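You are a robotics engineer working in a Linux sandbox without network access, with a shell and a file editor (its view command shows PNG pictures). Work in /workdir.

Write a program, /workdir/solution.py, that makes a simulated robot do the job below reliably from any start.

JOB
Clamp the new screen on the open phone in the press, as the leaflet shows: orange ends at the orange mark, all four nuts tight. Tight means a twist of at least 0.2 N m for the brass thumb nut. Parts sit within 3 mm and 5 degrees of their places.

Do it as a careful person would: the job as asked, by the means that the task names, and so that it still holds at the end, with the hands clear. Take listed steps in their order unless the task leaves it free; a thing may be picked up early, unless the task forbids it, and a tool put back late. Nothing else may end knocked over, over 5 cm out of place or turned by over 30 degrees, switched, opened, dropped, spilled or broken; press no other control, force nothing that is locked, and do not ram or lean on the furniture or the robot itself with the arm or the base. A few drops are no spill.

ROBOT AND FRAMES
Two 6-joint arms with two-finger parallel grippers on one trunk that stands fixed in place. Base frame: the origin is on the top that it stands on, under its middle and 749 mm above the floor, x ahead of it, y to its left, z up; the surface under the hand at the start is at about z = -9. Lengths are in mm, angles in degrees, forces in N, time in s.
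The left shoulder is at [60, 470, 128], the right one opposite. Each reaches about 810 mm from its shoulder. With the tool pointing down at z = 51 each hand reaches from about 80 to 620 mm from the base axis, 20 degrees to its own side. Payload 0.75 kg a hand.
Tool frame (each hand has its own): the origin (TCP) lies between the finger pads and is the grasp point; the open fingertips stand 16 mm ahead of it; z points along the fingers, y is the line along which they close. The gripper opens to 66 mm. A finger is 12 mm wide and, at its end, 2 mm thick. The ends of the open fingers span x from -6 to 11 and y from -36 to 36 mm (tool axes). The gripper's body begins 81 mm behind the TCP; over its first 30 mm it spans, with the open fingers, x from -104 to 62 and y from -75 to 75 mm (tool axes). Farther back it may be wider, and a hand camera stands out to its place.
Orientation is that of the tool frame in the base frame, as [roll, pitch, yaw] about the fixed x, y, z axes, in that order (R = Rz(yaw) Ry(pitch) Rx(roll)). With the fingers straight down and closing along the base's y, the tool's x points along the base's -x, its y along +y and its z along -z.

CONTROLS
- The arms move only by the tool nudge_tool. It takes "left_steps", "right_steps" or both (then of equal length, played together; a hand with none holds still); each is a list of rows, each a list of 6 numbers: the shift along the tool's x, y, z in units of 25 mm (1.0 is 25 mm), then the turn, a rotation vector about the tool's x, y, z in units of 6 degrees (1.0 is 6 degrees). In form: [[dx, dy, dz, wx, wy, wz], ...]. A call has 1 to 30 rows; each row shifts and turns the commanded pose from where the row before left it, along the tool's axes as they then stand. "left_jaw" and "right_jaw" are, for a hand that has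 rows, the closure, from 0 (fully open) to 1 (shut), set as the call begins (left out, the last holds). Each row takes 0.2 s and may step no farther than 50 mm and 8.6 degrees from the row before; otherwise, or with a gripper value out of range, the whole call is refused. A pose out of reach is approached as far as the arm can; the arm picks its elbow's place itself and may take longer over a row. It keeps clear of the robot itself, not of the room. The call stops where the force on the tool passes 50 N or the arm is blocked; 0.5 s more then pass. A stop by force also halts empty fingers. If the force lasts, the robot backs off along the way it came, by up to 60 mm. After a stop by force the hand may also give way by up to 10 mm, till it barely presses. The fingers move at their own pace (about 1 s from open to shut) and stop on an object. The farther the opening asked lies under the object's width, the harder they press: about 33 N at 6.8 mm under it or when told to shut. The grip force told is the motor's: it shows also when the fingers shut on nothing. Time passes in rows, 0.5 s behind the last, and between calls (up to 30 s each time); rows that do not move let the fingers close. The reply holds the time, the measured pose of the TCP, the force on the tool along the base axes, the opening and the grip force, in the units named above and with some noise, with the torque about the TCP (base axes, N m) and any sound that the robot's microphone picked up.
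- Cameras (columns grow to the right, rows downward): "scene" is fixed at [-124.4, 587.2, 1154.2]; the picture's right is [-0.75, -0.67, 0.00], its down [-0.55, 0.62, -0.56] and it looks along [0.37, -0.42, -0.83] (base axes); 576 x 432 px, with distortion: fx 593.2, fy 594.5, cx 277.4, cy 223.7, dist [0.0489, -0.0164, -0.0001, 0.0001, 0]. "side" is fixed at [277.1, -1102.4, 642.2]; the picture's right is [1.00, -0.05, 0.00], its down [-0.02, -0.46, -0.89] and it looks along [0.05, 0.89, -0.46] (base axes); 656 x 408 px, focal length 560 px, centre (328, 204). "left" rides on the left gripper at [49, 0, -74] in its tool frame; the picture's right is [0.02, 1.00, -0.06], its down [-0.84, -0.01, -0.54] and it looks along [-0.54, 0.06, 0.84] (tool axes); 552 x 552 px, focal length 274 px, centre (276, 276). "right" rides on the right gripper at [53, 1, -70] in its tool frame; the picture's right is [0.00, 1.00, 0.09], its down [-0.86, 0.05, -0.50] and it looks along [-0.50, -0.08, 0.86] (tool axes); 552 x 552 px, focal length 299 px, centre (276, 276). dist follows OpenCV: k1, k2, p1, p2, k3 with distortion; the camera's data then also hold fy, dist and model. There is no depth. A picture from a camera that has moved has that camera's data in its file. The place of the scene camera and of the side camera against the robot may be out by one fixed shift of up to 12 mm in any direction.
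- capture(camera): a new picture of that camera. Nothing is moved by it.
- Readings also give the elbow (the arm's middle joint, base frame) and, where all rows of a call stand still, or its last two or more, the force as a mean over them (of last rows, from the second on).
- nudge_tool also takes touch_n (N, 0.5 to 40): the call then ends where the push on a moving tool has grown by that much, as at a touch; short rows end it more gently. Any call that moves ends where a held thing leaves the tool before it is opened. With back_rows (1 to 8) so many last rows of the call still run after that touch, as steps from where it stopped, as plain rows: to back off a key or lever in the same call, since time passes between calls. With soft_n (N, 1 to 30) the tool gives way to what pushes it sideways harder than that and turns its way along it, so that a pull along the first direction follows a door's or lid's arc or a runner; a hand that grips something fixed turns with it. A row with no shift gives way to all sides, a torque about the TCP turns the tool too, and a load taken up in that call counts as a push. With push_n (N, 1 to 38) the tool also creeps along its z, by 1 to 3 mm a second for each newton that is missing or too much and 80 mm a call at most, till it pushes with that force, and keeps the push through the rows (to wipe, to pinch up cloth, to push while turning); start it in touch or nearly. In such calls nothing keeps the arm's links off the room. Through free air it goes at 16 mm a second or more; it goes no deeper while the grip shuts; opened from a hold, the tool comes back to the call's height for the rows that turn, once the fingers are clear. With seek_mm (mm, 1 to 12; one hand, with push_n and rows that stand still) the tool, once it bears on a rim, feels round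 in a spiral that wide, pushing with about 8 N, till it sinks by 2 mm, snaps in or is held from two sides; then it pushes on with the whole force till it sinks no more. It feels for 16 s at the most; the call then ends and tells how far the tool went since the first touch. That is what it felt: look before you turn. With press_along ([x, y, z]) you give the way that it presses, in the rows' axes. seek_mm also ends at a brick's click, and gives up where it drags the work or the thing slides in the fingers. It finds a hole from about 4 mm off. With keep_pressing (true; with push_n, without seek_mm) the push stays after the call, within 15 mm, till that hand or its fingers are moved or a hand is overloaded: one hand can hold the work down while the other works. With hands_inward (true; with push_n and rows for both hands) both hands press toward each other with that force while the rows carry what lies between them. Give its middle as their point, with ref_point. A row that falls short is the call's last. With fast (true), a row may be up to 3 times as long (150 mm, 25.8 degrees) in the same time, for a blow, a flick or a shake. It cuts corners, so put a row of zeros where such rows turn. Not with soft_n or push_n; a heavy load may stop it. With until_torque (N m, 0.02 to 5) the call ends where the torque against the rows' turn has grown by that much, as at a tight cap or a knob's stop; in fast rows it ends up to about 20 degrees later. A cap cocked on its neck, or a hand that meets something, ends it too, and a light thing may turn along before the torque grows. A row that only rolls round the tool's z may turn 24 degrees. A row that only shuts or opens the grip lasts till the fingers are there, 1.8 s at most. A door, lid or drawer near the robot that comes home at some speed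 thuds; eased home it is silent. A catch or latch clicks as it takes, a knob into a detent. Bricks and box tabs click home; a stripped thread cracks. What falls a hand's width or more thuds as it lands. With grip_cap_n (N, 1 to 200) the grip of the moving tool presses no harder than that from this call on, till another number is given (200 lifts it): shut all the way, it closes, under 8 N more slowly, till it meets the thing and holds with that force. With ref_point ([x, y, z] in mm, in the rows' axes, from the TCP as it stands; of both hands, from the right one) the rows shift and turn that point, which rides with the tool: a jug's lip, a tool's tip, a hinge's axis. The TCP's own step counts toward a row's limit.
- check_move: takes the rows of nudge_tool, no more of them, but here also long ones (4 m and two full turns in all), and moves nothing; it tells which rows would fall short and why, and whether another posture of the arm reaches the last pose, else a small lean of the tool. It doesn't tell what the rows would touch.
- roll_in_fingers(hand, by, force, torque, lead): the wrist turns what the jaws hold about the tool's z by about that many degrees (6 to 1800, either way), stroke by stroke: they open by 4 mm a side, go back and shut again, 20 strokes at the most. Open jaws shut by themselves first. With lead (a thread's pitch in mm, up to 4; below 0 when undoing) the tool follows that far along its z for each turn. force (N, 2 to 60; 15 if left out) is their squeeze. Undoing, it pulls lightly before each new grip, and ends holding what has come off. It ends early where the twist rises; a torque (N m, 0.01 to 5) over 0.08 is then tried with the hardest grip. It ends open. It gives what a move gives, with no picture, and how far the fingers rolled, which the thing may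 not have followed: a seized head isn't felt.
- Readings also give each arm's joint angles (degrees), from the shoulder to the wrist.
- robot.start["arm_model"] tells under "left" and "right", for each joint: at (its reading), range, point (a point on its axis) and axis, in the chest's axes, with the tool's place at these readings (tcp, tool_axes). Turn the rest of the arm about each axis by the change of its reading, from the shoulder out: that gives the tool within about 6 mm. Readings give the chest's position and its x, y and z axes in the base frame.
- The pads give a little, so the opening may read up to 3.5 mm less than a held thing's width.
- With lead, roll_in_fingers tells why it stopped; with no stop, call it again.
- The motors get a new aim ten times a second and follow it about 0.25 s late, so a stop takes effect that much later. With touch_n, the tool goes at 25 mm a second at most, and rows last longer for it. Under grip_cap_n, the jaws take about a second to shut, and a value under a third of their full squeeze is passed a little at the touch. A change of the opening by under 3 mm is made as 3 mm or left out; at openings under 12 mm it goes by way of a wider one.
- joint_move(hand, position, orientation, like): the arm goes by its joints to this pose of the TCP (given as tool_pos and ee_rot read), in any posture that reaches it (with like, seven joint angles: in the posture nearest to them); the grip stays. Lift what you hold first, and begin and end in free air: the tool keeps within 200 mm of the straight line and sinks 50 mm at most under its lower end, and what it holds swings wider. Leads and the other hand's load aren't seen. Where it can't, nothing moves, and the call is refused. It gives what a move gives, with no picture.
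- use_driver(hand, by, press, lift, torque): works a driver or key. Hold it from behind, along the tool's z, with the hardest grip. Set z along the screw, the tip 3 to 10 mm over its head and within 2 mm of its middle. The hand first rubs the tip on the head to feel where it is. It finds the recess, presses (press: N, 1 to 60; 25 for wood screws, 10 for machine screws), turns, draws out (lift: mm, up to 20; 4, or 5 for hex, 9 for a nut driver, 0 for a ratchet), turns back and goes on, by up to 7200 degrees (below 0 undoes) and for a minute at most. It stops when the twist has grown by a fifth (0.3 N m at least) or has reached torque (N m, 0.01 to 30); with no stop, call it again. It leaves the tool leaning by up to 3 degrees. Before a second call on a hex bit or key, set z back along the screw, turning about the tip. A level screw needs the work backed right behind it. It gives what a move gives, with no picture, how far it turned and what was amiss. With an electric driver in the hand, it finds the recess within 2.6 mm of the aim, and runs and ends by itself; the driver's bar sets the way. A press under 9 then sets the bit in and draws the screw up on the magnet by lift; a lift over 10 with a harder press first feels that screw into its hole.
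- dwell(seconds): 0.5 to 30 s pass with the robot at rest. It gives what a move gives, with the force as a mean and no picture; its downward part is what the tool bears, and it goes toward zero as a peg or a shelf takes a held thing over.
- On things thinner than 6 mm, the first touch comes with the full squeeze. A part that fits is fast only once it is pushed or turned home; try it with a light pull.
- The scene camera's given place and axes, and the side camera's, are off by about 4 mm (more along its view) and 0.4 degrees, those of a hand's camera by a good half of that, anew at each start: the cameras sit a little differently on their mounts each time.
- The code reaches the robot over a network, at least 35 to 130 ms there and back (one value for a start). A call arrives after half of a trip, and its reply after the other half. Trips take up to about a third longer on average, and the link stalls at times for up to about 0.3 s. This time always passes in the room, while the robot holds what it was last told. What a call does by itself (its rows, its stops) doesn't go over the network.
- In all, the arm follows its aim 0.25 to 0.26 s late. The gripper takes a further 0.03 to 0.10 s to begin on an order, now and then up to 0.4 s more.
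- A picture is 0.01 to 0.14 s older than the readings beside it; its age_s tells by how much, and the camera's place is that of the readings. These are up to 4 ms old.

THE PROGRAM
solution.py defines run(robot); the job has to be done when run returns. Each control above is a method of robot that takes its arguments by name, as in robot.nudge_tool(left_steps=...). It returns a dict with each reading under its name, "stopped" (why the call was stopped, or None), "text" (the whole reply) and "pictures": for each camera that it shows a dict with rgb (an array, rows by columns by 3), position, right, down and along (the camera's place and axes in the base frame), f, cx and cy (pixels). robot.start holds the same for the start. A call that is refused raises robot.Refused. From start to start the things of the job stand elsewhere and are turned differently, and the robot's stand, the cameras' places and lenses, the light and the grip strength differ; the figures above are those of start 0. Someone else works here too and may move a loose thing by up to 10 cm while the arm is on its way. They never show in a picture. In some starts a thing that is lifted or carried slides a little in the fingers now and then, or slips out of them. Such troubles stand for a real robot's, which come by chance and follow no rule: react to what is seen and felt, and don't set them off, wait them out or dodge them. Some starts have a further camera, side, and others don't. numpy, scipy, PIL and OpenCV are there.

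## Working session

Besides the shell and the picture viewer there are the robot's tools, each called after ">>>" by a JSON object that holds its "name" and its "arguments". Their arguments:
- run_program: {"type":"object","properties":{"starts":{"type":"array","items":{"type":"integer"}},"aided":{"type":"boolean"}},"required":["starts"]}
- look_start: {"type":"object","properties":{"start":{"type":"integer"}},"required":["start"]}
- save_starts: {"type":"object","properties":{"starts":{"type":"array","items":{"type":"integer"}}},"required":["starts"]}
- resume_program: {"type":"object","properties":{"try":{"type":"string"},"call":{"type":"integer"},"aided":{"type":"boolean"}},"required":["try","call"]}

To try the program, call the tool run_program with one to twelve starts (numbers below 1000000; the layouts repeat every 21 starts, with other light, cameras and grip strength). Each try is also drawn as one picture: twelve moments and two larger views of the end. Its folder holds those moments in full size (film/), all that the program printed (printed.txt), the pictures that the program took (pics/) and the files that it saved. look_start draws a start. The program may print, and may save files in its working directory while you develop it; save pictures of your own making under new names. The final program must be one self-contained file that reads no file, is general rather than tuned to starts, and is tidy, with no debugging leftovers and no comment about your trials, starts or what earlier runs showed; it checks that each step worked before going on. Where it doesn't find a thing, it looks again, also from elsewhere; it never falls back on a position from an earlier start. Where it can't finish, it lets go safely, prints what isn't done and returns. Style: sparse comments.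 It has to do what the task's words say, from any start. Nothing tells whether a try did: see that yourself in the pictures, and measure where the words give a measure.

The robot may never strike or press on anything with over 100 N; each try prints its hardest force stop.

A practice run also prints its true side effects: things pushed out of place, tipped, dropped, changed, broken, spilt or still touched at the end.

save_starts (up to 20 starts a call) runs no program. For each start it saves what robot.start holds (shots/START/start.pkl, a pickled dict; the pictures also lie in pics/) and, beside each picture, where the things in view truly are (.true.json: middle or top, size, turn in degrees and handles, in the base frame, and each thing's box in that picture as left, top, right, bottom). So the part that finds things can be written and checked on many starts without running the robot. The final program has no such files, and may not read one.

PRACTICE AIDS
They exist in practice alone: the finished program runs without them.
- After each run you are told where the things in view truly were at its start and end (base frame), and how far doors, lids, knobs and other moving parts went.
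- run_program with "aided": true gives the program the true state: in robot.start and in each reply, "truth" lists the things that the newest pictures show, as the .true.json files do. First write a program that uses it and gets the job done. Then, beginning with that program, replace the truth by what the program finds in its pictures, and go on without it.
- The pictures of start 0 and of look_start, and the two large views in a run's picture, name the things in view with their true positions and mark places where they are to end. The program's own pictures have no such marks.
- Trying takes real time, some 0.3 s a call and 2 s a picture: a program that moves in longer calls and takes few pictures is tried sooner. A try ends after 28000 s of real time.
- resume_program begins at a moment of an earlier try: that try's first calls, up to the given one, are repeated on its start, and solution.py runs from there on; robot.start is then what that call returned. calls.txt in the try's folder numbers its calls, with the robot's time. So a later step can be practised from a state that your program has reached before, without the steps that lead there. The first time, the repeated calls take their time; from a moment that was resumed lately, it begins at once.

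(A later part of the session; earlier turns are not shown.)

```bash
cd /workdir && cat src/i_job.py
```

```text
# ---------------------------------------------------------------- knowing what is where

SURVEY = {  # x, y, z, yaw, pitch
    "right": [(200, -200, 240, 0, 0), (270, -260, 240, -85, 0), (330, -250, 240, 0, 0), (410, -160, 230, 0, 15),
              (380, -20, 230, 10, 10), (270, -60, 220, 60, 5)],
    "left": [(420, 330, 230, 0, 20), (350, 400, 240, 0, 0), (260, 380, 240, -45, -10), (110, 250, 240, -90, -10),
             (150, 180, 240, -70, 5), (240, 220, 240, 0, 0), (380, 150, 230, 0, 10), (280, 100, 220, -60, 5)]}
BASE_VIEWS = [(0, 0, 230), (0, 25, 200), (80, 12, 210), (-80, 12, 210), (-150, 25, 200)]  # turn, lean, distance
CLOSE_VIEWS = [(-100, 0, 200), (0, 15, 190), (100, 0, 200)]
KIT_Y = (-345, 510)  # other kits lie beyond


class Lost(Trouble):
    """A part, or else the base, is not where it was."""

    def __init__(self, part=None):
        super().__init__(f"the {(part.kind if part else PRESS).name} is not where it was")
        self.part = part


class Moved(Trouble):
    """A part was seen in a new place."""


class Bench:
    def __init__(self, robot):
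        self.arms = [Arm(robot, "right"), Arm(robot, "left")]
        self.world = World(self.arms)
        self.arm = self.spot = None
        self.load = self.held = self.grasped = None  # the part in the hand; its pose there, now and at first
        self.parts, self.hints, self.rest = [], [], []

    @property
    def scale(self):
        return self.world.scale

    @property
    def base(self):
        return self.world.pose(self.spot)

    def seat_pose(self, kind, index, like=None):
        """A seat, turned as near to the pose `like` as the part's symmetry allows."""
        seat = SEATS[kind][index]
        T = self.base @ pose(seat[:3, 3] * self.scale, seat[:3, :3])
        return T if like is None else T @ pose(yaw=kind.period * round(yaw_of(inv(T) @ like) / kind.period))

    def of_kind(self, kind):
        return [part for part in self.parts if part.kind is kind]

    def missing(self, kind):
        return len(self.of_kind(kind)) < len(SEATS[kind])

    def free_seats(self, kind):
        return [i for i in range(len(SEATS[kind])) if all(part.seat != i for part in self.of_kind(kind))]

    def things(self):
        return [Part(PRESS, self.base)] + self.parts

    def in_the_way(self, T, skip=None):
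        """The base and the parts that may hide something at T."""
        return [(PRESS.shape, self.base)] + [
            (part.kind.shape, self.arm.tool() @ self.held if part is self.load else part.T) for part in self.parts
            if part is not skip and (part is self.load or norm((part.T - T)[:2, 3]) < 130)]

    # ---- moving about

    def floor(self, p, hang=17.0):
        """The lowest safe height of the tool over a point."""
        gap = footprint_gap(PRESS, self.base, self.scale, p) if self.spot else 0
        tops = [apply(part.T, part.kind.corners(self.scale))[:, 2].max() + 15 for part in self.parts
                if part is not self.load and norm(part.T[:2, 3] - p[:2]) < 150]
        return hang + max(tops + [self.world.table + np.interp(gap, [85, 130], [88, 48]) * self.scale])

    def park(self, arm):
        arm.travel(tool_down([300, -470 * arm.sign, 230], 0), self.floor, 40)

    def use(self, arm):
        if arm is not self.arm:
            self.park(self.arms[1 - self.arms.index(arm)])
            self.arm = arm

    def view_of(self, point, turn, lean, distance):
        """A picture of a point from a side and distance; None if the arm cannot take it."""
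        arm = self.arm
        out = unit((point - arm.chain.shoulder) * [1, 1, 0])
        upright = tool_down(point, np.degrees(np.arctan2(out[1], out[0])) + turn)[:3, :3]
        for extra in range(0, 40, 4):
            R = rot(np.cross(out, Z) * (lean + extra)) @ upright
            T = pose(arm.clear(point - R @ (arm.mount[:3, 3] + np.array([-0.33, 0, 0.94]) * distance), self.floor), R)
            if arm.margin(T) > 3:
                try:
                    arm.travel(T, self.floor, 40)
                except Trouble:
                    break
                return arm.look()
        return None

    def look_around(self):
        views = []
        for arm in sorted(self.arms, key=lambda arm: arm is not self.arm):
            self.use(arm)
            arm.jaws(OPEN)
            for x, y, z, yaw, pitch in SURVEY[arm.side]:
                shift = np.random.uniform(-1, 1, 2) * 20 * bool(self.spot)
                try:
                    arm.travel(tool_down([x, y, z + shift[0]], yaw + shift[1], pitch), self.floor, 40)
                except Trouble:
                    continue
                views.append(arm.look())
        return views

    # ---- the base

    def move_base(self, T):
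        for part in self.parts:
            if part.seat is not None:
                part.T = pose([*T[:2, 3], self.world.table], yaw=yaw_of(T)) @ inv(self.base) @ part.T
        self.spot = Spot(*T[:2, 3], yaw_of(T))

    def find_base(self, views):
        fits = [fit for view in views for fit in scan(view, PRESS, self.world.table, self.scale, 5)]
        if fits:
            self.move_base(max(fits, key=lambda fit: fit.rating ** 3 * fit.count).T)
        return bool(fits)

    def calibrate(self):
        """Look at the base from several sides with each arm, to learn where the hands truly are."""
        for arm in sorted(self.arms, key=lambda arm: arm is not self.arm):
            self.use(arm)
            for attempt in range(3):
                seen = []
                for turn, lean, distance in BASE_VIEWS:
                    view = self.view_of(self.base[:3, 3] + 15 * Z, turn + 20 * attempt, lean, distance)
                    fit = examine(view, PRESS, self.base, self.scale, 30, 9, loose=4) if view else Fit(self.base)
                    dbg('calib', arm.side, round(fit.score, 2), round(float(fit.rating), 2))
                    if fit.score > 0.42:
                        fit = fit_shape([view], PRESS.shape, fit.T, self.scale, [5, 5, 8, 4, 4, 4], 2)
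                        seen.append(Sighting(self.spot, view, fit, self.scale))
                        self.world.sightings.append(seen[-1])
                        self.world.solve()
                    elif view:
                        self.find_base([view])
                dbg('misfit', np.array([s.misfit for s in seen]), self.world.table, self.scale)
                if sum(sighting.misfit < 25 and sighting.spot is self.spot for sighting in seen) >= 4:
                    break
                self.world.sightings = [sighting for sighting in self.world.sightings if sighting not in seen]
                self.world.solve()
                self.move_base(self.base)
            else:
                return False
        return True

    def track_base(self, view, anew=False):
        """Measure the loose base again, as this arm sees it from here; tells how far it has moved."""
        others, before = self.in_the_way(self.base)[1:], self.base
        fit = examine(view, PRESS, before, self.scale, 3, 0, others)
        for shift, turn, enough in ((18, 12, 0.5), (60, 24, 0.4)):
            if fit.score < enough:
                fit = best_of([fit, examine(view, PRESS, before, self.scale, shift, turn, others)])
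        change = untwist(inv(before) @ fit.T)
        dbg('base', round(fit.score, 2), round(float(fit.rating), 2), round(fit.count), change)
        if fit.score < 0.33 + 0.1 * (norm(change[:2]) > 6):
            raise Lost()
        if anew or norm(change[:2]) > 1.5 or abs(change[5]) > 0.7:
            self.spot = Spot(*fit.T[:2, 3], yaw_of(fit.T))
        self.world.sightings.append(Sighting(self.spot, view, fit, self.scale))
        self.world.solve(3)
        view.T = view.arm.camera(view.q)
        for part in self.parts:
            if part.seat is not None:
                part.T = self.base @ inv(before) @ part.T
        return norm(change[:2]) + abs(change[5])

    # ---- the parts

    def take_stock(self, views):
        """Find the parts that are missing; doubtful finds become hints."""
        for view in views:
            view.T = view.arm.camera(view.q)
        rated = []
        for kind in filter(self.missing, SEATS):
            z, guesses = self.world.table + kind.lift * self.scale, []
            for fit in sorted((fit for view in views for fit in scan(view, kind, z, self.scale)), key=lambda fit: -fit.rating):
                T = pose([*fit.T[:2, 3], z], yaw=yaw_of(fit.T))
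                if KIT_Y[0] < T[1, 3] < KIT_Y[1] and all(
                        norm((T - other)[:2, 3]) > 7 or abs(wrap(yaw_of(inv(T) @ other), kind.period)) > 20 for other in guesses):
                    guesses.append(T)
            rated += [(support(views, kind, T, self.scale), kind, T) for T in guesses[:20]]
        self.hints = []
        for rating, kind, T in sorted(rated, key=lambda item: -item[0]):
            gaps = [footprint_gap(thing.kind, thing.T, self.scale, T[:3, 3]) for thing in self.things()]
            if self.missing(kind):
                dbg('stock', kind.name, f'{rating:.2f} {T[0, 3]:.0f},{T[1, 3]:.0f},{yaw_of(T):.0f}', round(min(gaps)))
                if rating > 0.42 and min(gaps) > min(kind.size[:2]) / 2 - 6:
                    self.parts.append(Part(kind, T))
                elif all(norm((T - hint.T)[:2, 3]) > 50 for hint in self.hints + self.parts if hint.kind is kind):
                    self.hints.append(Part(kind, T))
        self.rest = self.rest or self.slots_of_rest()

    def slots_of_rest(self):
        """Phone, screen and plate lie in a row, so two of them tell where the third is."""
        row = [next((part.T for part in self.of_kind(kind)), None) for kind in (PHONE, SCREEN, PLATE)]
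        found = [T for T in row if T is not None]
        if len(found) == 2:
            k = [T is None for T in row].index(True)
            a, b = (T[:3, 3] for T in found)
            found.append(pose(a + (b - a) * (-1, 0.5, 2)[k], found[0][:3, :3]))
            self.hints.insert(0, Part((PHONE, SCREEN, PLATE)[k], found[-1]))
        return [T[:3, 3] for T in found]

    def forget(self, part):
        self.parts.remove(part)
        self.hints.insert(0, part)

    def inspect(self, part):
        """Look closely from three sides for a part that may lie near its last pose."""
        kind, table = part.kind, self.world.table
        for attempt in range(3):
            point = np.r_[part.T[:2, 3], min(part.T[2, 3], table + 30)]
            self.use(min(self.arms, key=lambda arm: abs(norm((point - arm.chain.shoulder)[:2]) - 380) - 40 * (arm is self.arm)))
            self.arm.jaws(OPEN, rows=1)
            views = [self.view_of(point, turn + 25 * attempt, lean, distance) for turn, lean, distance in CLOSE_VIEWS]
            views = [view for view in views if view]
            if footprint_gap(PRESS, self.base, self.scale, point) < 30:
                for view in views:
                    with contextlib.suppress(Lost):
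                        self.track_base(view)
            twins = [kind.middle(twin.T, self.scale) for twin in self.of_kind(kind)]
            fit = hunt(views, kind, part.T, self.scale, table, self.in_the_way(part.T), twins)
            dbg('HUNT', kind.name, np.array([fit.rating, fit.score, fit.worst, fit.count]), keep_hunt(self, views, part, fit))
            if fit.rating < 0.25:
                return
            near, part.T = norm((fit.T - part.T)[:2, 3]) < 70, fit.T
            if near and fit.rating > 0.5 - 0.06 * attempt:
                part.T, part.seat, part.wound = resting(kind, fit.T), None, 0.0
                self.parts.append(part)
                self.accept(part)
                return

    def find(self, kind):
        """Make sure that all parts of a kind are known."""
        for attempt in range(3):
            if attempt and self.missing(kind):
                self.take_stock(self.look_around())
            for hint in [hint for hint in self.hints if hint.kind is kind][:5]:
                if self.missing(kind):
                    self.inspect(hint)
            self.hints = [hint for hint in self.hints if hint.kind is not kind]
        return not self.missing(kind)

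    def locate(self, part):
        """Bring a part's pose up to date from a new picture."""
        view, kind, others = self.arm.look(), part.kind, self.in_the_way(part.T, part)
        best = examine(view, kind, part.T, self.scale, 7, 6, others)
        if best.rating < 0.55:
            taken = [other for other in self.things() if other is not part]
            fits = [fit for fit in scan(view, kind, part.T[2, 3], self.scale) if norm((fit.T - part.T)[:2, 3]) < 130
                    and all(footprint_gap(other.kind, other.T, self.scale, fit.T[:3, 3]) > 0 for other in taken)]
            fits = [fit for fit in fits if fit.rating > 0.5 and tilt_of(part.T) < 4]
            other = best_of(fits + [examine(view, kind, part.T, self.scale, 16, 9, others)])
            best = other if other.rating > best.rating + 0.05 else best
        change = untwist(inv(part.T) @ best.T) * [1, 1, 1, 1, 1, kind is not NUT]
        dbg('locate', kind.name, round(best.score, 2), round(float(best.rating), 2), round(best.count), change)
        if best.rating < 0.3:
            raise Lost(part)
        part.T = resting(kind, best.T, part.T)
        if norm(change[:2]) > 14 or abs(wrap(change[5], kind.period)) > 10:
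            raise Moved(f"the {kind.name} has been moved")

    def track_load(self, view):
        """Measure how the part sits in the fingers; it may have slid or swung there."""
        kind, tool = self.load.kind, self.arm.tool()
        pivot, expected = tool @ PADS, tool @ (self.held if self.grasped is None else self.grasped)
        others = self.in_the_way(expected, self.load)
        freedom = [1, 1, 1, 1, 1, 0.05 if kind is NUT and abs(self.held[2, 2]) > 0.9 else 1]

        def fit_from(T, sigma):
            return rate([view], kind, fit_shape([view], kind.shape, T, self.scale, np.multiply(sigma, freedom), 5, others, pivot=pivot), self.scale)

        best = fit_from(expected, [1.2, 1.5, 1, 1, 1, 1.5] if self.grasped is None else 0.5)
        swings = [pivot @ twist([0, 0, 0, 0, swing, 0]) @ inv(pivot) @ tool @ self.held for swing in (0, 7, -7, 16, -16)]
        slid = best_of(fit_from(T, [3, 2, 3, 2, 5, 2]) for swung in swings
                       for T in [swung] + view.search(kind.shape, swung, self.scale, 10, step=1, others=others, count=2))
        dbg('load', np.array([best.rating, slid.rating]), round(best.count), untwist(inv(pivot) @ best.T @ inv(expected) @ pivot), *([] if slid.rating <= best.rating + 0.05 else ['SLID', untwist(inv(pivot) @ slid.T @ inv(expected) @ pivot)]), self.arm.width)
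        if slid.rating > best.rating + 0.05:
            best, self.grasped = slid, None
        if best.rating < 0.22:
            raise Trouble(f"the {kind.name} cannot be made out in the hand")
        self.held = inv(tool) @ best.T
        if self.grasped is None:
            self.grasped = self.held
< truncated lines 292-317 >
...at it on the way."""
        arm, kind = way.arm, part.kind
        self.use(arm)
        arm.jaws(opening_for(way.width), rows=1)
        clear = (kind.size[2] - kind.tips[2]) * self.scale + 5
        if tilt_of(part.T) > 60:
            clear = 19 - apply(inv(way.grip), kind.corners(self.scale))[:, 2].min()

        def above(height):
            return arm.within_reach(part.T @ way.lean @ way.grip @ pose(-Z * height))

        arm.travel(above(clear + 90), self.floor, 30)
        self.locate(part)
        arm.glide(above(clear + 30), 20)
        self.locate(part)
        for _ in range(3):
            aimed = above(clear)
            arm.glide(aimed)
            arm.settle(aimed, 0.7, 3)
            self.locate(part)
            if norm((inv(arm.tool()) @ above(clear))[:2, 3]) < 2:
                break
        arm.settle(above(clear), 0.5 if way.width > 50 else 1.2, 5)
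        arm.glide(above(0), 5)
        arm.settle(above(0), 0.8, 5, height=1)
        dbg('at grasp', untwist(inv(above(0)) @ arm.tool()), arm.reply[arm.side + '_wrist_force'])
        if (inv(arm.tool()) @ above(0))[2, 3] > 2.5:
            raise Trouble(f"the fingers do not get round the {kind.name}")

    def pick(self, part, way):
        self.approach(part, way)
        arm = self.arm
        arm.jaws(0, part.kind.squeeze, 7)
        dbg('width', arm.width, round(way.width, 1), arm.reply[arm.side + '_grasp_force'])
        if not way.width - 5.5 < arm.width < way.width + 2.5:
            raise Trouble(f"the grip missed the {part.kind.name}")
        self.load, self.held, self.grasped = part, inv(arm.tool()) @ part.T @ way.lean, None
        part.seat = None
        self.lift()
        self.track_load(arm.look())

    def carry_floor(self, p):
        tool = self.arm.tool()
        return self.floor(p, max(17, tool[2, 3] - apply(tool @ self.held, self.load.kind.corners(self.scale))[:, 2].min()))

    def lift(self):
        here = self.arm.tool()
        self.arm.glide(self.arm.within_reach(raised(here, max(5, self.carry_floor(here[:3, 3]) - here[2, 3]))), 10)

    def tool_for(self, goal):
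        return self.arm.within_reach(goal @ inv(self.held))

    def miss(self, goal):
        return untwist(inv(goal) @ self.arm.tool() @ self.held)

    def let_go(self):
        arm = self.arm
        if self.load:
            self.load.T = arm.tool() @ self.held
        self.load = None
        arm.jaws(arm.width + 8)
        here = arm.tool()
        height = max(20, self.floor(here[:3, 3]) - here[2, 3])
        arm.glide(arm.within_reach(here @ pose(-Z * height)), 10)

    def set_down(self, goal):
        arm, part = self.arm, self.load
        arm.travel(self.tool_for(raised(goal, 50)), self.carry_floor, 20)
        with contextlib.suppress(Trouble):
            self.track_load(arm.look())
        arm.glide(self.tool_for(raised(goal, 6)))
        arm.settle(self.tool_for(raised(goal, 5)), 1, 3, height=1)
        arm.glide(self.tool_for(raised(goal, part.kind.drop - 1)), 3, exact=False)
        self.let_go()
        part.T = resting(part.kind, part.T, ground=apply(goal, part.kind.corners(self.scale))[:, 2].min())

    def hover(self, goal, height):
        """Carry the load over its seat, and follow the base if that has been moved."""
        for _ in range(3):
            self.arm.travel(self.tool_for(raised(goal(), height)), self.carry_floor, 20)
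            if self.track(True) < 6:
                break

    def line_up(self, goal, height):
        """Hold the part a little above its seat, true to the base as last seen."""
        arm, below = self.arm, height - self.miss(goal())[2]
        if below > 2:
            arm.glide(arm.within_reach(raised(arm.tool(), below + 3)), 5)
            self.track()
        arm.glide(self.tool_for(raised(goal(), height + 1)), 8)
        self.track()
        arm.settle(self.tool_for(raised(goal(), height)))
        dbg('lined up', self.miss(goal()), true_miss(self.load.kind, goal()))

    def wiggle(self, goal, radius):
        """Circle the held part round a pose while it bears down."""
        arm, path = self.arm, []
        for k in range(17):
            swing = pose(rot(Z * 45 * k) @ X * radius * (k < 16), yaw=0.5 * radius * np.sin(k * np.pi / 8))
            path.append(arm.nearby(self.tool_for(goal @ swing), arm.q))
        arm.follow(path, exact=False)

    def insert(self, part, index, way):
        kind, guide = part.kind, part.kind.guide * self.scale

        def goal():
            return self.seat_pose(kind, index, way.goal)

        def sunk_to(height):
            self.track()
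            miss = self.miss(goal())
            dbg('down', round(height, 1), miss, self.arm.reply[self.arm.side + '_wrist_force'], true_miss(kind, goal()))
            return miss[2] < height + 1.5 and norm(miss[3:5]) < 2.5

        self.hover(goal, self.world.table + HOVER * self.scale - goal()[2, 3])
        for attempt in range(4):
            self.line_up(goal, guide + 3)
            for height in sorted({max(kind.drop, guide - 7), kind.drop}, reverse=True):
                self.arm.glide(self.tool_for(raised(goal(), height - 1.3)), 2.5, exact=False)
                if not sunk_to(height):
                    self.wiggle(raised(goal(), height - 1.3), 1.2 + 0.5 * attempt)
                    if not sunk_to(height):
                        break
            else:
                if kind is not PLATE or norm(self.miss(goal())[:2]) < 1 + 0.3 * attempt:
                    self.let_go()
                    return self.confirm(part, goal)
        raise Trouble(f"the {kind.name} does not go into its seat")

    def confirm(self, part, goal):
        self.arm.jaws(OPEN, rows=3)
        view = self.arm.look()
        self.track_base(view)
        fit = examine(view, part.kind, goal(), self.scale, 3, 3, self.in_the_way(part.T, part), 0.5)
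        dbg('CONFIRM', part.kind.name, round(float(fit.rating), 2), untwist(inv(goal()) @ fit.T), true_miss(part.kind, goal()))
        part.T = fit.T
        if fit.rating < 0.35 or not self.accept(part):
            raise Lost(part)

    # ---- nuts

    def start_nut(self, nut, index, way):
        arm = self.arm

        def goal():
            return self.seat_pose(NUT, index, way.goal)

        def check_swing():
            if abs(self.held[2, 2]) < np.cos(8 * DEG):
                raise Trouble("the nut has swung in the fingers")

        def on_stud(attempt):
            self.track_load(arm.look())
            dbg('nut down', self.miss(goal()), true_miss(NUT, goal()))
            check_swing()
            return self.miss(goal())[2] < -1.4 + 0.3 * attempt

        check_swing()
        self.hover(goal, 22)
        check_swing()
        for attempt in range(4):
            self.line_up(goal, 2.5)
            arm.glide(self.tool_for(raised(goal(), -3.5)), 1.5, exact=False)
            if on_stud(attempt):
                break
            self.wiggle(raised(goal(), -3.5), 1 + 0.4 * attempt)
            if on_stud(attempt):
                break
        else:
            raise Trouble("the nut does not go onto its stud")
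        nut.T, nut.seat, nut.wound, self.load = raised(goal(), -3.5), index, 0.0, None
        arm.roll(160 - arm.rolled(), 12)

    def nut_grip(self, nut, heading, offset):
        return self.arm.within_reach(tool_down(nut.T[:3, 3] + 18 * Z, heading) @ pose(-offset * X))

    def regrip(self, nut, firm):
        """Let go, wind the wrist back, look where the nut is and take it again; tells the hand's heading."""
        arm, width = self.arm, NUT.size[0] * self.scale
        arm.jaws(width + 14, rows=2)
        arm.roll(-160 - arm.rolled())
        heading = yaw_of(arm.tool() @ pose(R=POINT_DOWN))
        fit = examine(arm.look(), NUT, nut.T, self.scale, 6, 0, (), 1.5)
        dbg('regrip', nut.wound, round(float(fit.rating), 2), (fit.T - nut.T)[:3, 3], round(tilt_of(fit.T), 1), round(fit.T[2, 3] - self.seat_pose(NUT, nut.seat)[2, 3], 1), true_miss(NUT, nut.T))
        if fit.rating < 0.3 or tilt_of(fit.T) > 8:
            raise Lost(nut)
        nut.T = pose(fit.T[:3, 3])
        arm.settle(self.nut_grip(nut, heading, 2 * firm), 0.6, 4, height=0.6)
        arm.jaws(0, FULL_GRIP if firm else 20)
        if abs(arm.width - width + 1.5) > 3.5:
            raise Lost(nut)
        return heading

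    def twist_nut(self, nut, heading, angle):
        """Turn about the stud and return the torque that meets the wrist."""
        arm = self.arm
        steps = np.linspace(0, angle, int(angle / 7) + 2)[1:]
        arm.follow([arm.nearby(self.nut_grip(nut, heading - step, 2), arm.q) for step in steps], exact=False, rest=3)
        return arm.reply[arm.side + "_torque"][2]

    def tighten(self, nut):
        """Run the nut down and turn it until it resists by more than the twist asked for."""
        arm, free, slips = self.arm, [0.07] * 3, 0
        while nut.wound < 3600 and slips < 4 and not nut.tight:
            heading = self.regrip(nut, nut.wound > 900)
            if nut.wound <= 900:
                arm.roll(320)
                nut.wound += 320
                continue
            hard = []
            while arm.rolled() < (160 if hard else 105) and len(hard) < 9 and max(hard, default=0) < TIGHT + 0.16:
                angle = 5 if hard or slips else 20
                torque = self.twist_nut(nut, heading, angle)
                heading -= angle
                if hard or torque > np.median(free) + 0.14:
                    hard.append(torque - np.median(free))
                else:
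                    free += [torque] * (slips == 0)
                    nut.wound += angle
            dbg('stroke', nut.wound, np.array(free[-14:]), np.array(hard), arm.width, arm.reply[arm.side + '_grasp_force'])
            nut.tight = max(hard, default=0) > TIGHT + 0.16 or sum(twist > TIGHT + 0.03 for twist in hard) > 1
            slips += sum(twist > 0.1 for twist in hard) > 2
        self.let_go()
        if not nut.tight:
            raise Trouble("a nut does not get tight")

    def return_to(self, nut):
        """Get the fingers back round a nut that is already on its stud."""
        way = self.planner().best_way(nut, nut.T)
        if way.arm is None:
            raise Trouble("a nut is out of reach")
        self.approach(nut, way)

    # ---- the order of work

    def next_move(self, kind):
        """Match the loose parts of a kind to its free seats; no seat means a stop on the table."""
        loose, planner = [part for part in self.of_kind(kind) if part.seat is None], self.planner()
        for part in loose:
            if tilt_of(part.T) > 60:
                return part, None, planner.best_tumble(part)
        ways = {(part, i): planner.best_way(part, self.seat_pose(kind, i)) for part in loose for i in self.free_seats(kind)}
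        pairs = min((list(zip(loose, order)) for order in itertools.permutations(self.free_seats(kind))),
                    key=lambda pairs: sum(min(ways[pair].cost, 70) for pair in pairs))
        part, index = min(pairs, key=lambda pair: (footprint_gap(PRESS, self.base, self.scale, pair[0].T[:3, 3]) > 20, ways[pair].cost))
        way = ways[part, index]
        if way.cost > 45:
            stopover = planner.best_stopover(part, self.seat_pose(kind, index))
            dbg('stopover', way.cost, stopover.cost)
            if stopover.cost + 25 < way.cost:
                return part, None, stopover
        return part, index, way

    def step(self, kind):
        """Bring one part of a kind nearer to its place."""
        for nut in self.of_kind(NUT):
            if nut.seat is not None and not nut.tight:
                self.return_to(nut)
                return self.tighten(nut)
        part, index, way = self.next_move(kind)
        if way.arm is None:
            raise Lost(part)
        dbg('=== MOVE', kind.name, part.T[:3, 3], round(tilt_of(part.T)), index, way.arm.side, way.key[1:], round(way.cost, 1), SPY.t)
        part.failed.append(way.key)
        try:
            self.pick(part, way)
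        except Moved:
            part.failed = []
            raise
        if index is None:
            self.set_down(way.goal)
        elif kind is NUT:
            self.start_nut(part, index, way)
            self.tighten(part)
        else:
            self.insert(part, index, way)
        part.failed = []

    def back_off(self):
        """Get the hand empty and clear after something went wrong."""
        arm, part = self.arm, self.load
        if part:
            arm.jaws(0, part.kind.squeeze, 7)
        if part and arm.width > 3:
            with contextlib.suppress(Trouble):
                self.lift()
                return self.set_down(self.lay_by(part))
        if self.load:
            self.forget(part)
        self.let_go()

    def lay_by(self, part):
        """Where to put the load down: where it came from if that is sound, or else on a free spot."""
        now = self.arm.tool() @ self.held
        goals = [resting(part.kind, turned(pose(spot, now[:3, :3]), turn), ground=spot[2])
                 for spot in self.planner().free_spots(part) for turn in (0, 60, -60, 120, -120)]
        if tilt_of(part.T) < 1 and footprint_gap(PRESS, self.base, self.scale, part.T[:3, 3]) > 10:
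            goals.insert(0, part.T)
        return max(goals, key=lambda goal: min(3, *(self.arm.margin(raised(goal, dz) @ inv(self.held)) for dz in (0, 50))))

    def undone(self):
        return [kind for kind, seats in SEATS.items() if sum(part.done for part in self.of_kind(kind)) < len(seats)]

    def get_ready(self):
        for _ in range(3):
            views = self.look_around()
            if self.find_base(views) and self.calibrate():
                return self.take_stock(views)
        raise Trouble("the press base was not found")

    def work(self):
        self.get_ready()
        for kind, seats in SEATS.items():
            for _ in range(9 + 3 * len(seats)):
                if kind not in self.undone() or not self.find(kind):
                    break
                try:
                    self.step(kind)
                except Trouble as trouble:
                    dbg('TROUBLE', trouble)
                    self.recover(trouble)
            if kind in self.undone():
                raise Trouble(f"a {kind.name} " + ("was not found" if self.missing(kind) else "could not be fitted"))

    def recover(self, trouble):
        for _ in range(3):
            with contextlib.suppress(Trouble):
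                self.back_off()
                break
        if isinstance(trouble, Lost) and trouble.part:
            self.forget(trouble.part)
        elif isinstance(trouble, Lost):
            self.find_base(self.look_around())


def run(robot):
    job = Job(robot)
    try:
        job.work()
    except Trouble as trouble:
        print(f"Stopped, as {trouble}. Not done: {', '.join(kind.name for kind in job.undone())}.")
    if job.arm:
        with contextlib.suppress(Trouble):
            job.park(job.arm)
```

```bash
cd /workdir && sed -n 288,320p src/i_job.py; cat src/c_kin.py src/d_view.py src/e_arm.py
```

```text
            raise Trouble(f"the {kind.name} cannot be made out in the hand")
        self.held = inv(tool) @ best.T
        if self.grasped is None:
            self.grasped = self.held

    def track(self, anew=False):
        view = self.arm.look()
        moved = self.track_base(view, anew)
        self.track_load(view)
        return moved

    def accept(self, part):
        """Count a part as in place if it is."""
        for index in self.free_seats(part.kind) * (part.kind is not NUT):
            miss = untwist(inv(self.seat_pose(part.kind, index, part.T)) @ part.T)
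            if norm(miss[:2]) < (1.9 if part.kind is PLATE else 2.5) and abs(miss[2]) < 2.2 and norm(miss[3:]) < 3.5:
                part.seat = index
        return part.seat is not None


# ---------------------------------------------------------------- the job

class Job(Bench):
    def planner(self):
        return Planner(self.world, self.things(), self.rest)

    # ---- taking and placing

    def approach(self, part, way):
        """Bring the open fingers round a part, looking at it on the way."""
        arm, kind = way.arm, part.kind
        self.use(arm)
        arm.jaws(opening_for(way.width), rows=1)
# ---------------------------------------------------------------- arm kinematics

UPPER_ARM, FOREARM, HAND = np.array([59.55, 0.0, 300.0]), 300.05, 199.7
LOW = np.array([-170, -100, 24, -170, -100, -171.0])
HIGH = np.array([170, 68, 176, 170, 123, 171.0])
TOOL_AXES = np.array([[0, 0, 1], [0, 1, 0], [-1, 0, 0.0]])
POINT_DOWN = np.diag([-1.0, 1, -1])
PADS = pose([2, 0, 10.5])  # where the fingertips hold a part, in the tool frame


def tool_down(p, yaw, pitch=0.0):
    """Fingers down, the camera looking toward yaw; pitch leans the fingers that way too."""
    return pose(p, rot(Z * yaw) @ rot(-Y * pitch) @ POINT_DOWN)


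class Chain:
    def __init__(self, shoulder, sign):
        self.shoulder, self.sign = np.array(shoulder, float), sign

    def frames(self, q):
        """The tool pose, and a point and the direction of each joint's axis."""
        s, R, p = self.sign, np.eye(3), self.shoulder
        points, axes = [], []
        links = [0 * X, UPPER_ARM, FOREARM * X, 0 * X, 0 * X, HAND * X]
        for axis, angle, link in zip([s * Z, Y, Y, s * X, Y, s * X], q - 90 * np.eye(6)[2], links):
            points.append(p)
            axes.append(R @ axis)
            R = R @ rot(axis * angle)
            p = p + R @ link
        return pose(p, R @ TOOL_AXES), np.array(points), np.array(axes)

    def forward(self, q):
        return self.frames(q)[0]

    def inverse(self, T):
        w = T[:3, 3] - HAND * T[:3, 2] - self.shoulder
        upper, bend = norm(UPPER_ARM), np.arctan2(UPPER_ARM[0], UPPER_ARM[2])
        c = (w @ w - upper ** 2 - FOREARM ** 2) / (2 * upper * FOREARM)
        elbow = np.arccos(np.clip(c, -1, 1))
        waist = np.arctan2(w[1], w[0])
        lean = np.arctan2(norm(w[:2]), w[2]) - np.arctan2(FOREARM * np.sin(elbow), upper + FOREARM * np.cos(elbow))
        M = (rot(Z * waist / DEG) @ rot(Y * ((lean + elbow) / DEG - 90))).T @ T[:3, :3] @ TOOL_AXES.T
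        wrist = np.arctan2(M[1, 0], -M[2, 0]), np.arccos(np.clip(M[0, 0], -1, 1)), np.arctan2(M[0, 1], M[0, 2])
        s = self.sign
        return np.degrees([s * waist, lean - bend, elbow + bend, s * wrist[0], wrist[1], s * wrist[2]])


# ---------------------------------------------------------------- fitting shapes to pictures

def sample(image, uv):
    uv = np.ascontiguousarray(uv, np.float32)
    return cv2.remap(image, uv, None, cv2.INTER_LINEAR, borderMode=cv2.BORDER_CONSTANT)


class Fit:
    """A pose, the share of its edges that were found, that share on its worst side, and how many were in view."""

    def __init__(self, T, score=0.0, worst=0.0, count=0, info=None):
        self.T, self.score, self.worst, self.count, self.rating = T, score, worst, count, 0.0
        self.info = np.zeros((6, 6)) if info is None else info


class View:
    """One picture. T is the camera's pose; `free` masks out what the hand covers."""

    def __init__(self, picture):
        self.rgb = np.ascontiguousarray(picture["rgb"], np.uint8)
        self.f = np.array([picture["f"], picture.get("fy", picture["f"])], float)
        self.c = np.array([picture["cx"], picture["cy"]], float) - 0.5
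        self.k = np.array(picture.get("dist", [0, 0]), float)[:2]
        u, _, vt = np.linalg.svd(np.array([picture[k] for k in ("right", "down", "along")]).T)
        self.T = pose(picture["position"], u @ vt)
        self.free = np.zeros(self.rgb.shape[:2], np.float32)
        self.free[3:-3, 3:-3] = 1
        self.masks = {}
        self.smooth = cv2.GaussianBlur(self.rgb.astype(np.float32), (0, 0), 0.8)
        soft = cv2.GaussianBlur(np.log(self.rgb.astype(np.float32) + 30), (0, 0), 0.8)
        self.gx = cv2.Scharr(soft, cv2.CV_32F, 1, 0, scale=1 / 32)
        self.gy = cv2.Scharr(soft, cv2.CV_32F, 0, 1, scale=1 / 32)
        self.grain = max(0.018, 3.5 * float(np.median(norm(self.gx[::4, ::4], axis=2))))

    def pixels(self, cam_pts):
        xy = cam_pts[..., :2] / np.maximum(cam_pts[..., 2:], 1.0)
        r2 = np.minimum((xy * xy).sum(-1, keepdims=True), 1.5)
        return xy * (1 + self.k[0] * r2 + self.k[1] * r2 * r2) * self.f + self.c

    def project(self, pts):
        return self.pixels(apply(inv(self.T), pts))

    def sees(self, pts):
        return sample(self.free, self.project(pts)[None])[0] > 0.9

    def cover(self, shape, T):
        for solid in shape.solids:
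            hull = cv2.convexHull(self.project(apply(T, solid)).clip(-9000, 9000).astype(np.int32))
            cv2.fillConvexPoly(self.free, hull, 0)
            cv2.polylines(self.free, [hull], True, 0, 7)

    def strength(self, uv, normal):
        """Edge strength across the normal, and its worth between 0 and 1."""
        gx, gy = sample(self.gx, uv), sample(self.gy, uv)
        nx, ny = normal[..., :1], normal[..., 1:]
        across = ((gx * nx + gy * ny) ** 2).sum(-1)
        along = ((gx * ny - gy * nx) ** 2).sum(-1)
        return np.sqrt(across), across / (across + 4 * along + self.grain ** 2) * sample(self.free, uv)

    def edges(self, shape, T, scale, others=()):
        """Visible edge points (part frame, scaled), their pixels, normals and weights."""
        eye = apply(inv(T), self.T[:3, 3]) / scale
        pts, tangent, weight = shape.samples(eye)
        keep = (weight > 0) & self.sees(apply(T, pts * scale))
        keep[keep] = ~shape.hides(eye, pts[keep])
        for other, at in others:
            local = apply(inv(at) @ T, pts[keep] * scale) / scale
            keep[keep] = ~other.hides(apply(inv(at), self.T[:3, 3]) / scale, local)
        pts, tangent, weight = pts[keep] * scale, tangent[keep], weight[keep]
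        M = inv(self.T) @ T
        uv = self.pixels(apply(M, pts))
        along = unit(self.pixels(apply(M, pts + 0.1 * tangent)) - uv)
        return pts, uv, along[:, ::-1] * [1, -1], weight

    def peaks(self, uv, normal, reach):
        steps = np.arange(-reach - 1, reach + 1.1, 1.0)
        size, worth = self.strength(uv[:, None] + normal[:, None] * steps[:, None], normal[:, None])
        a, b, c = size[:, :-2], size[:, 1:-1], size[:, 2:]
        top = (b >= a) & (b > c)
        offset = steps[1:-1] + np.where(top, 0.5 * (a - c) / np.minimum(a - 2 * b + c, -1e-9), 0)
        rival = cv2.dilate(b, np.ones((1, 9), np.uint8)) + 1e-9
        return offset, worth[:, 1:-1] * top * np.sqrt(b / rival)

    def search(self, shape, T, scale, shift, turns=(0,), step=1.5, others=(), count=3):
        """Slide the shape level and turn it; the poses whose edges match best."""
        grid = np.arange(-shift, shift + 0.01, step)
        grid = level(np.stack(np.meshgrid(grid, grid), -1).reshape(-1, 2), 0)
        found = []
        for turn in turns:
            at = turned(T, turn)
            pts, _, normal, weight = self.edges(shape, at, scale, others)
            if len(pts) < 8:
                continue
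            some = np.linspace(0, len(pts) - 1, min(len(pts), 120)).astype(int)
            uv = self.project(apply(at, pts[some]) + grid[:, None])
            worth = self.strength(uv, normal[None, some].astype(np.float32))[1]
            score = worth @ weight[some] / weight[some].sum()
            found += [(score[i], pose(grid[i]) @ at) for i in np.argsort(-score)[:4 * count]]
        best = []
        for _, at in sorted(found, key=lambda item: -item[0]):
            if all(norm(untwist(inv(other) @ at) * [1, 1, 1, 0, 0, 0.3]) > 2 * step for other in best):
                best.append(at)
            if len(best) == count:
                break
        return best


def fit_shape(views, shape, T, scale, sigma, blur=4.0, others=(), prior=None, pivot=None):
    """Pull the shape onto the pictures' edges.

    sigma is how far the pose may be from `prior`, along and about the axes of `pivot`.
    """
    prior = T if prior is None else prior
    pivot = pose(prior[:3, 3]) if pivot is None else pivot
    into, stiff = inv(pivot) @ prior, np.diag(np.array(sigma, float) ** -2)
    d, finest = untwist(inv(pivot) @ T @ inv(into)), 0.9 if len(views) == 1 else 1.3
    while True:
        seen = [(view, *view.edges(shape, pivot @ twist(d) @ into, scale, others)) for view in views]
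        seen = [(*item, *item[0].peaks(*item[2:4], np.ceil(2.5 * blur))) for item in seen if len(item[1]) >= 8]
        if not seen:
            return Fit(T)
        for _ in range(4):
            D, info, pull, sides = twist(d), np.zeros((6, 6)), np.zeros(6), np.zeros((2, 4))
            for view, pts, uv, normal, weight, offset, worth in seen:
                cam, lever = inv(view.T) @ pivot, apply(into, pts) @ D[:3, :3].T
                q = apply(cam, lever + D[:3, 3])
                gap = offset - ((view.pixels(q) - uv) * normal).sum(1)[:, None]
                like = worth * np.exp(-0.5 * (gap / blur) ** 2)
                total = like.sum(1) + 1e-9
                g = normal * view.f / q[:, 2:]
                g = np.c_[g, -(g * q[:, :2]).sum(1) / q[:, 2]] @ cam[:3, :3]
                J = np.c_[g, np.cross(lever, g) * DEG]
                w = weight * total / (total + 0.25) / (2.0 * blur) ** 2
                info += J.T @ (J * w[:, None])
                pull += J.T @ (w * (like * gap).sum(1) / total)
                side = shape.side_of(pts)
                sides += [np.bincount(side, weight * like.max(1), 4), np.bincount(side, weight, 4)]
            d += np.linalg.solve(info + stiff, pull - stiff @ d)
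        if blur <= finest:
            score = sides[0].sum() / sides[1].sum()
            return Fit(pivot @ twist(d) @ into, score, ((sides[0] + 2 * score) / (sides[1] + 2)).min(), sides[1].sum(), info)
        blur = max(finest, blur * 0.6)


# ---------------------------------------------------------------- one arm

OPEN = 66.0
FRONT = 430.0  # the hand roams freely only this side of the leaflet
# degrees by which each joint trails its aim: sag under weight, friction, friction under weight
SLACK = np.array([[0, 1.13, 0.61, 0.65, 0.55, 0], [0.27, 0.14, 0.25, 0.07, 0.07, 0.26], [0, 0.56, 0.22, 0, 0.1, 0]])
SLACK_SPREAD = np.array([[0, 0.1, 0.08, 0.2, 0.15, 0], [0.05] * 6, [0, 0.06, 0.06, 0, 0.06, 0]])


class Trouble(Exception):
    pass


class Arm:
    """Moves the true tool pose, making up for joint offsets, sag and friction."""

    def __init__(self, robot, side):
        self.robot, self.side = robot, side
        self.sign = 1 if side == "right" else -1
        shoulder = np.add(robot.start["arm_model"][side]["point"][1], np.round(robot.start["chest position"]))
        self.chain = Chain(shoulder, self.sign)
        self.errors = np.zeros(18)  # joint offsets, flex under weight, camera mount, shoulder
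        self.slack, self.slack_cov = SLACK.ravel(), np.diag(SLACK_SPREAD.ravel()) ** 2
        self.read(robot.start)
        self.aim = None
        self.sigma = np.repeat([1.0, 2.5, 0.4, 2.5, 0.25, 4.0], 3)
        self.find_mount(View(robot.start["pictures"][side]))

    def read(self, reply):
        self.reply = reply
        self.width = reply[self.side + "_gripper_width"]
        q = np.delete(np.array(reply[self.side + "_joint angles"], float), 2)
        R = Rotation.from_euler("xyz", reply[self.side + "_ee_rot"], degrees=True).as_matrix()
        T = self.chain.forward(q)
        gap = np.r_[reply[self.side + "_tool_pos"] - T[:3, 3], rotvec(R @ T[:3, :3].T)]
        J = self.jacobian(q)
        self.q = q + np.linalg.solve(J.T @ J + np.eye(6), J.T @ gap)

    def jacobian(self, q, point=None):
        T, points, axes = self.chain.frames(q)
        return np.c_[np.cross(axes, (T[:3, 3] if point is None else point) - points) * DEG, axes].T

    def loads(self, q):
        """How much the arm's weight pulls on each joint, as a share of the usual."""
        T, points, axes = self.chain.frames(q)
        mass = [0.4 * points[2] + 0.6 * points[3]] * 2 + [points[3]] + [T[:3, 3]] * 3
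        return (np.cross(mass - points, -Z) * axes).sum(1) / [1, 350, 300, 200, 200, 1]

    def error_map(self, q):
        return np.c_[np.eye(6), self.loads(q)[:, None] * np.eye(3)[[0, 0, 1, 2, 2, 2]]]

    def tool(self, q=None):
        q = self.q if q is None else q
        return pose(self.errors[15:]) @ self.chain.forward(q + self.error_map(q) @ self.errors[:9])

    def camera(self, q=None):
        return self.tool(q) @ self.mount @ twist(self.errors[9:15])

    def joints(self, T):
        q = self.chain.inverse(pose(-self.errors[15:]) @ T)
        return q - self.error_map(q - self.errors[:6]) @ self.errors[:9]

    def margin(self, T):
        """Degrees left to the nearest joint limit; below zero the pose is out of reach."""
        q = self.joints(T)
        return min((q - LOW).min(), (HIGH - q).min())

    def lag_map(self, q, way):
        load = self.loads(q)
        return np.hstack([np.diag(load), -np.diag(way), -np.diag(way * np.abs(load))])

    def aim_for(self, q, way=np.zeros(6)):
        return np.clip(q - self.lag_map(q, way) @ self.slack, LOW - 1.5, HIGH + 1.5)

    def call(self, name, **args):
        self.read(getattr(self.robot, name)(**args))
        if self.reply["stopped"] or "short" in self.reply["text"]:
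            self.aim = None
            raise Trouble(f"the {self.side} arm stopped ({self.reply['stopped'] or 'out of reach'})")

    def jump(self, aim):
        """Joint move to an aim; unlike rows, it gathers no error."""
        T = self.chain.forward(aim)
        self.aim = aim
        try:
            self.call("joint_move", hand=self.side, position=T[:3, 3].tolist(), like=np.insert(aim, 2, 0).tolist(),
                      orientation=Rotation.from_matrix(T[:3, :3]).as_euler("xyz", degrees=True).tolist())
        except self.robot.Refused as refusal:
            self.aim = None
            raise Trouble(f"the {self.side} arm finds no way ({refusal})")

    def anchor(self):
        if self.aim is None:
            self.jump(self.aim_for(self.q))

    def send(self, aims, **extra):
        """Play a list of joint aims as rows."""
        self.anchor()
        rows, T = [], self.chain.forward(self.aim)
        for aim in aims:
            step = untwist(inv(T) @ self.chain.forward(aim))
            pieces = int(max(norm(step[:3]) / 45, norm(step[3:]) / 8)) + 1
            for k in range(1, pieces + 1):
                after = self.chain.forward(self.aim + (aim - self.aim) * k / pieces)
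                rows.append((untwist(inv(T) @ after) / [25, 25, 25, 6, 6, 6]).tolist())
                T = after
            self.aim = aim
        for first in range(0, len(rows), 30):
            self.call("nudge_tool", **{self.side + "_steps": rows[first:first + 30]}, **extra)

    def follow(self, path, exact=True, rest=1, dither=0.0):
        """Lead the joints along a path, each aimed ahead by the width of its friction.

        Only a move that ends in free air may be exact. The motors ignore tiny changes of aim, hence the dither.
        """
        start, last, way, aims = self.q, self.q, np.zeros(6), []
        needed = np.abs(np.array(path) - start).max(0) > [0.02, 0.02, 0.03, 0.04, 0.04, 0.1]
        for q in path:
            way, last = np.where(np.abs(q - last) > 0.004, np.sign(q - last), way) * needed, q
            aims = (aims or [self.aim_for(start, 0.8 * way)]) + [self.aim_for(q, way)]
        if not exact:
            return self.send(aims + aims[-1:] * rest)
        if len(path) > 1:
            self.send(aims[:-1])
        self.jump(aims[-1] + dither * np.eye(6)[1])
        if norm((self.tool() - self.tool(last))[:3, 3]) > 10:
            self.aim = None
            raise Trouble(f"something is in the {self.side} arm's way")
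        self.learn(way, (way != 0) & (np.abs(self.q - start) > 0.07) & (self.aim > LOW + 0.5) & (self.aim < HIGH - 0.5))

    def learn(self, way, moved):
        H, spread = self.lag_map(self.q, way)[moved], np.linalg.pinv(self.jacobian(self.q))[moved] * np.repeat([0.5, 0.15], 3)
        miss = (self.q - self.aim)[moved] - H @ self.slack
        S = H @ self.slack_cov @ H.T + spread @ spread.T + np.eye(len(H)) * 0.04 ** 2
        gain = self.slack_cov @ H.T @ np.linalg.inv(S * max(1, miss @ np.linalg.inv(S) @ miss / 12))
        self.slack = self.slack + gain @ miss
        self.slack_cov = self.slack_cov - gain @ H @ self.slack_cov + np.diag(0.03 * SLACK_SPREAD.ravel()) ** 2

    def within_reach(self, T, most=24):
        """The pose, with the fingers leaning away from the shoulder if that is needed to get there."""
        across = np.cross(unit((T[:3, 3] - self.chain.shoulder) * [1, 1, 0]), Z)
        for lean in range(most + 1):
            leaning = pose(T[:3, 3], rot(across * lean) @ T[:3, :3])
            if self.joints(leaning)[2] > LOW[2] + 0.5:
                break
        return leaning

    def nearby(self, T, q):
        """Joint angles for T that keep the wrist's roll close to that in q."""
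        new = self.joints(T)
        new[5] = np.clip(q[5] + wrap(new[5] - q[5]), LOW[5], HIGH[5])
        return new

    def line(self, start, end, step, detour=None):
        """Joint angles that take the tool along a straight line, or the detour of it."""
        a, b = self.tool(start), self.tool(end)
        n = int(max(norm((b - a)[:3, 3]), 3 * np.abs(end - start).max()) / step) + 1
        path = []
        for share in np.arange(1, n) / n:
            q = start + share * (end - start)
            between, R = a + share * (b - a), self.tool(q)[:3, :3]
            R = rot(np.cross(R[:, 2], unit(between[:3, 2])) / DEG) @ R
            p = detour(between[:3, 3]) if detour else between[:3, 3]
            path.append(np.r_[self.joints(pose(p, R))[:5], q[5]])
        return path + [end]

    def glide(self, T, step=12.0, **options):
        self.follow(self.line(self.q, self.nearby(T, self.q), step), **options)

    def clear(self, p, floor):
        """The nearest point that is above floor(point) and clear of the robot and the leaflet."""
        p = np.array([min(p[0], FRONT), p[1], p[2]])
        for centre, radius in ((self.chain.shoulder, 225), (0 * Z, 190)):
            out = (p - centre) * [1, 1, 0]
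            p += unit(out) * max(0, radius - norm(out))
        return np.r_[p[:2], max(p[2], floor(p))]

    def travel(self, T, floor, step=25.0):
        """Go anywhere: straight out into the clear, across, and straight in."""
        def detour(p):
            return self.clear(p, floor)

        if self.margin(T) < -1:
            raise Trouble(f"the {self.side} arm does not reach that far")
        ends = self.q, self.joints(T)
        gates = [self.nearby(self.within_reach(pose(detour(self.tool(q)[:3, 3]), self.tool(q)[:3, :3])), q) for q in ends]
        self.follow(self.line(ends[0], gates[0], step) + self.line(*gates, step, detour) + self.line(gates[1], ends[1], step))

    def settle(self, T, tolerance=0.35, tries=10, height=0.3):
        """Correct the pose in small steps; the waist, or the rest, stays put once it is right."""
        target, out = self.nearby(T, self.q), unit((T[:3, 3] - self.chain.shoulder) * [1, 1, 0])
        for k in range(tries):
            miss, q = self.jacobian(self.q) @ (target - self.q) / (tolerance + 0.03 * k), target.copy()
            across, along = abs(miss[:3] @ np.cross(Z, out)), np.hypot(miss[:3] @ out, height * miss[2])
            if max(across, along, 0.6 * norm(miss[3:])) < 1:
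                break
            if norm(miss[3:5]) < 1.5:
                good = np.array([across, along, along, across, along, 1]) < 1
                q[good] = self.q[good]
            self.follow([q], dither=0.07 * (-1) ** k)

    def jaws(self, width, squeeze=200, rows=4):
        """Move the fingers, with the joints eased so that the hand stays where it is."""
        closure = float(np.clip(1 - width / OPEN, 0, 1))
        self.send([self.aim_for(self.q)] * rows, grip_cap_n=squeeze, **{self.side + "_jaw": closure})

    def roll(self, angle, step=24.0):
        """Turn about the fingers' axis alone; clockwise from above is positive."""
        n = int(abs(angle) / step) + 1
        self.anchor()
        self.call("nudge_tool", **{self.side + "_steps": [[0, 0, 0, 0, 0, float(angle / n / 6)]] * n})
        self.aim = self.aim + np.eye(6)[5] * self.sign * angle

    def rolled(self):
        return self.sign * self.q[5]

    def look(self, reply=None):
        view = View((reply or self.robot.capture(camera=self.side))["pictures"][self.side])
        view.arm, view.q, view.T = self, self.q, self.camera()
        view.cover(finger_shape(self.width), self.tool())
        return view

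    def find_mount(self, view):
        """Where the camera sits on the hand, from the open fingers in its picture."""
        self.mount = view.T = inv(self.chain.forward(self.q)) @ view.T
        fingers = finger_shape(self.width)
        sight = pose(R=self.mount[:3, :3])
        starts = [sight @ pose(p) @ inv(sight) for p in itertools.product((-3, 0, 3), repeat=3)]
        best = max((fit_shape([view], fingers, T, 1, [2.5, 2.5, 2.5, 0.2, 0.2, 0.2], 4, prior=np.eye(4)) for T in starts),
                   key=lambda fit: fit.score)
        if best.score > 0.6:
            self.mount = inv(best.T) @ self.mount
            self.sigma[9:12] = 0.5
```

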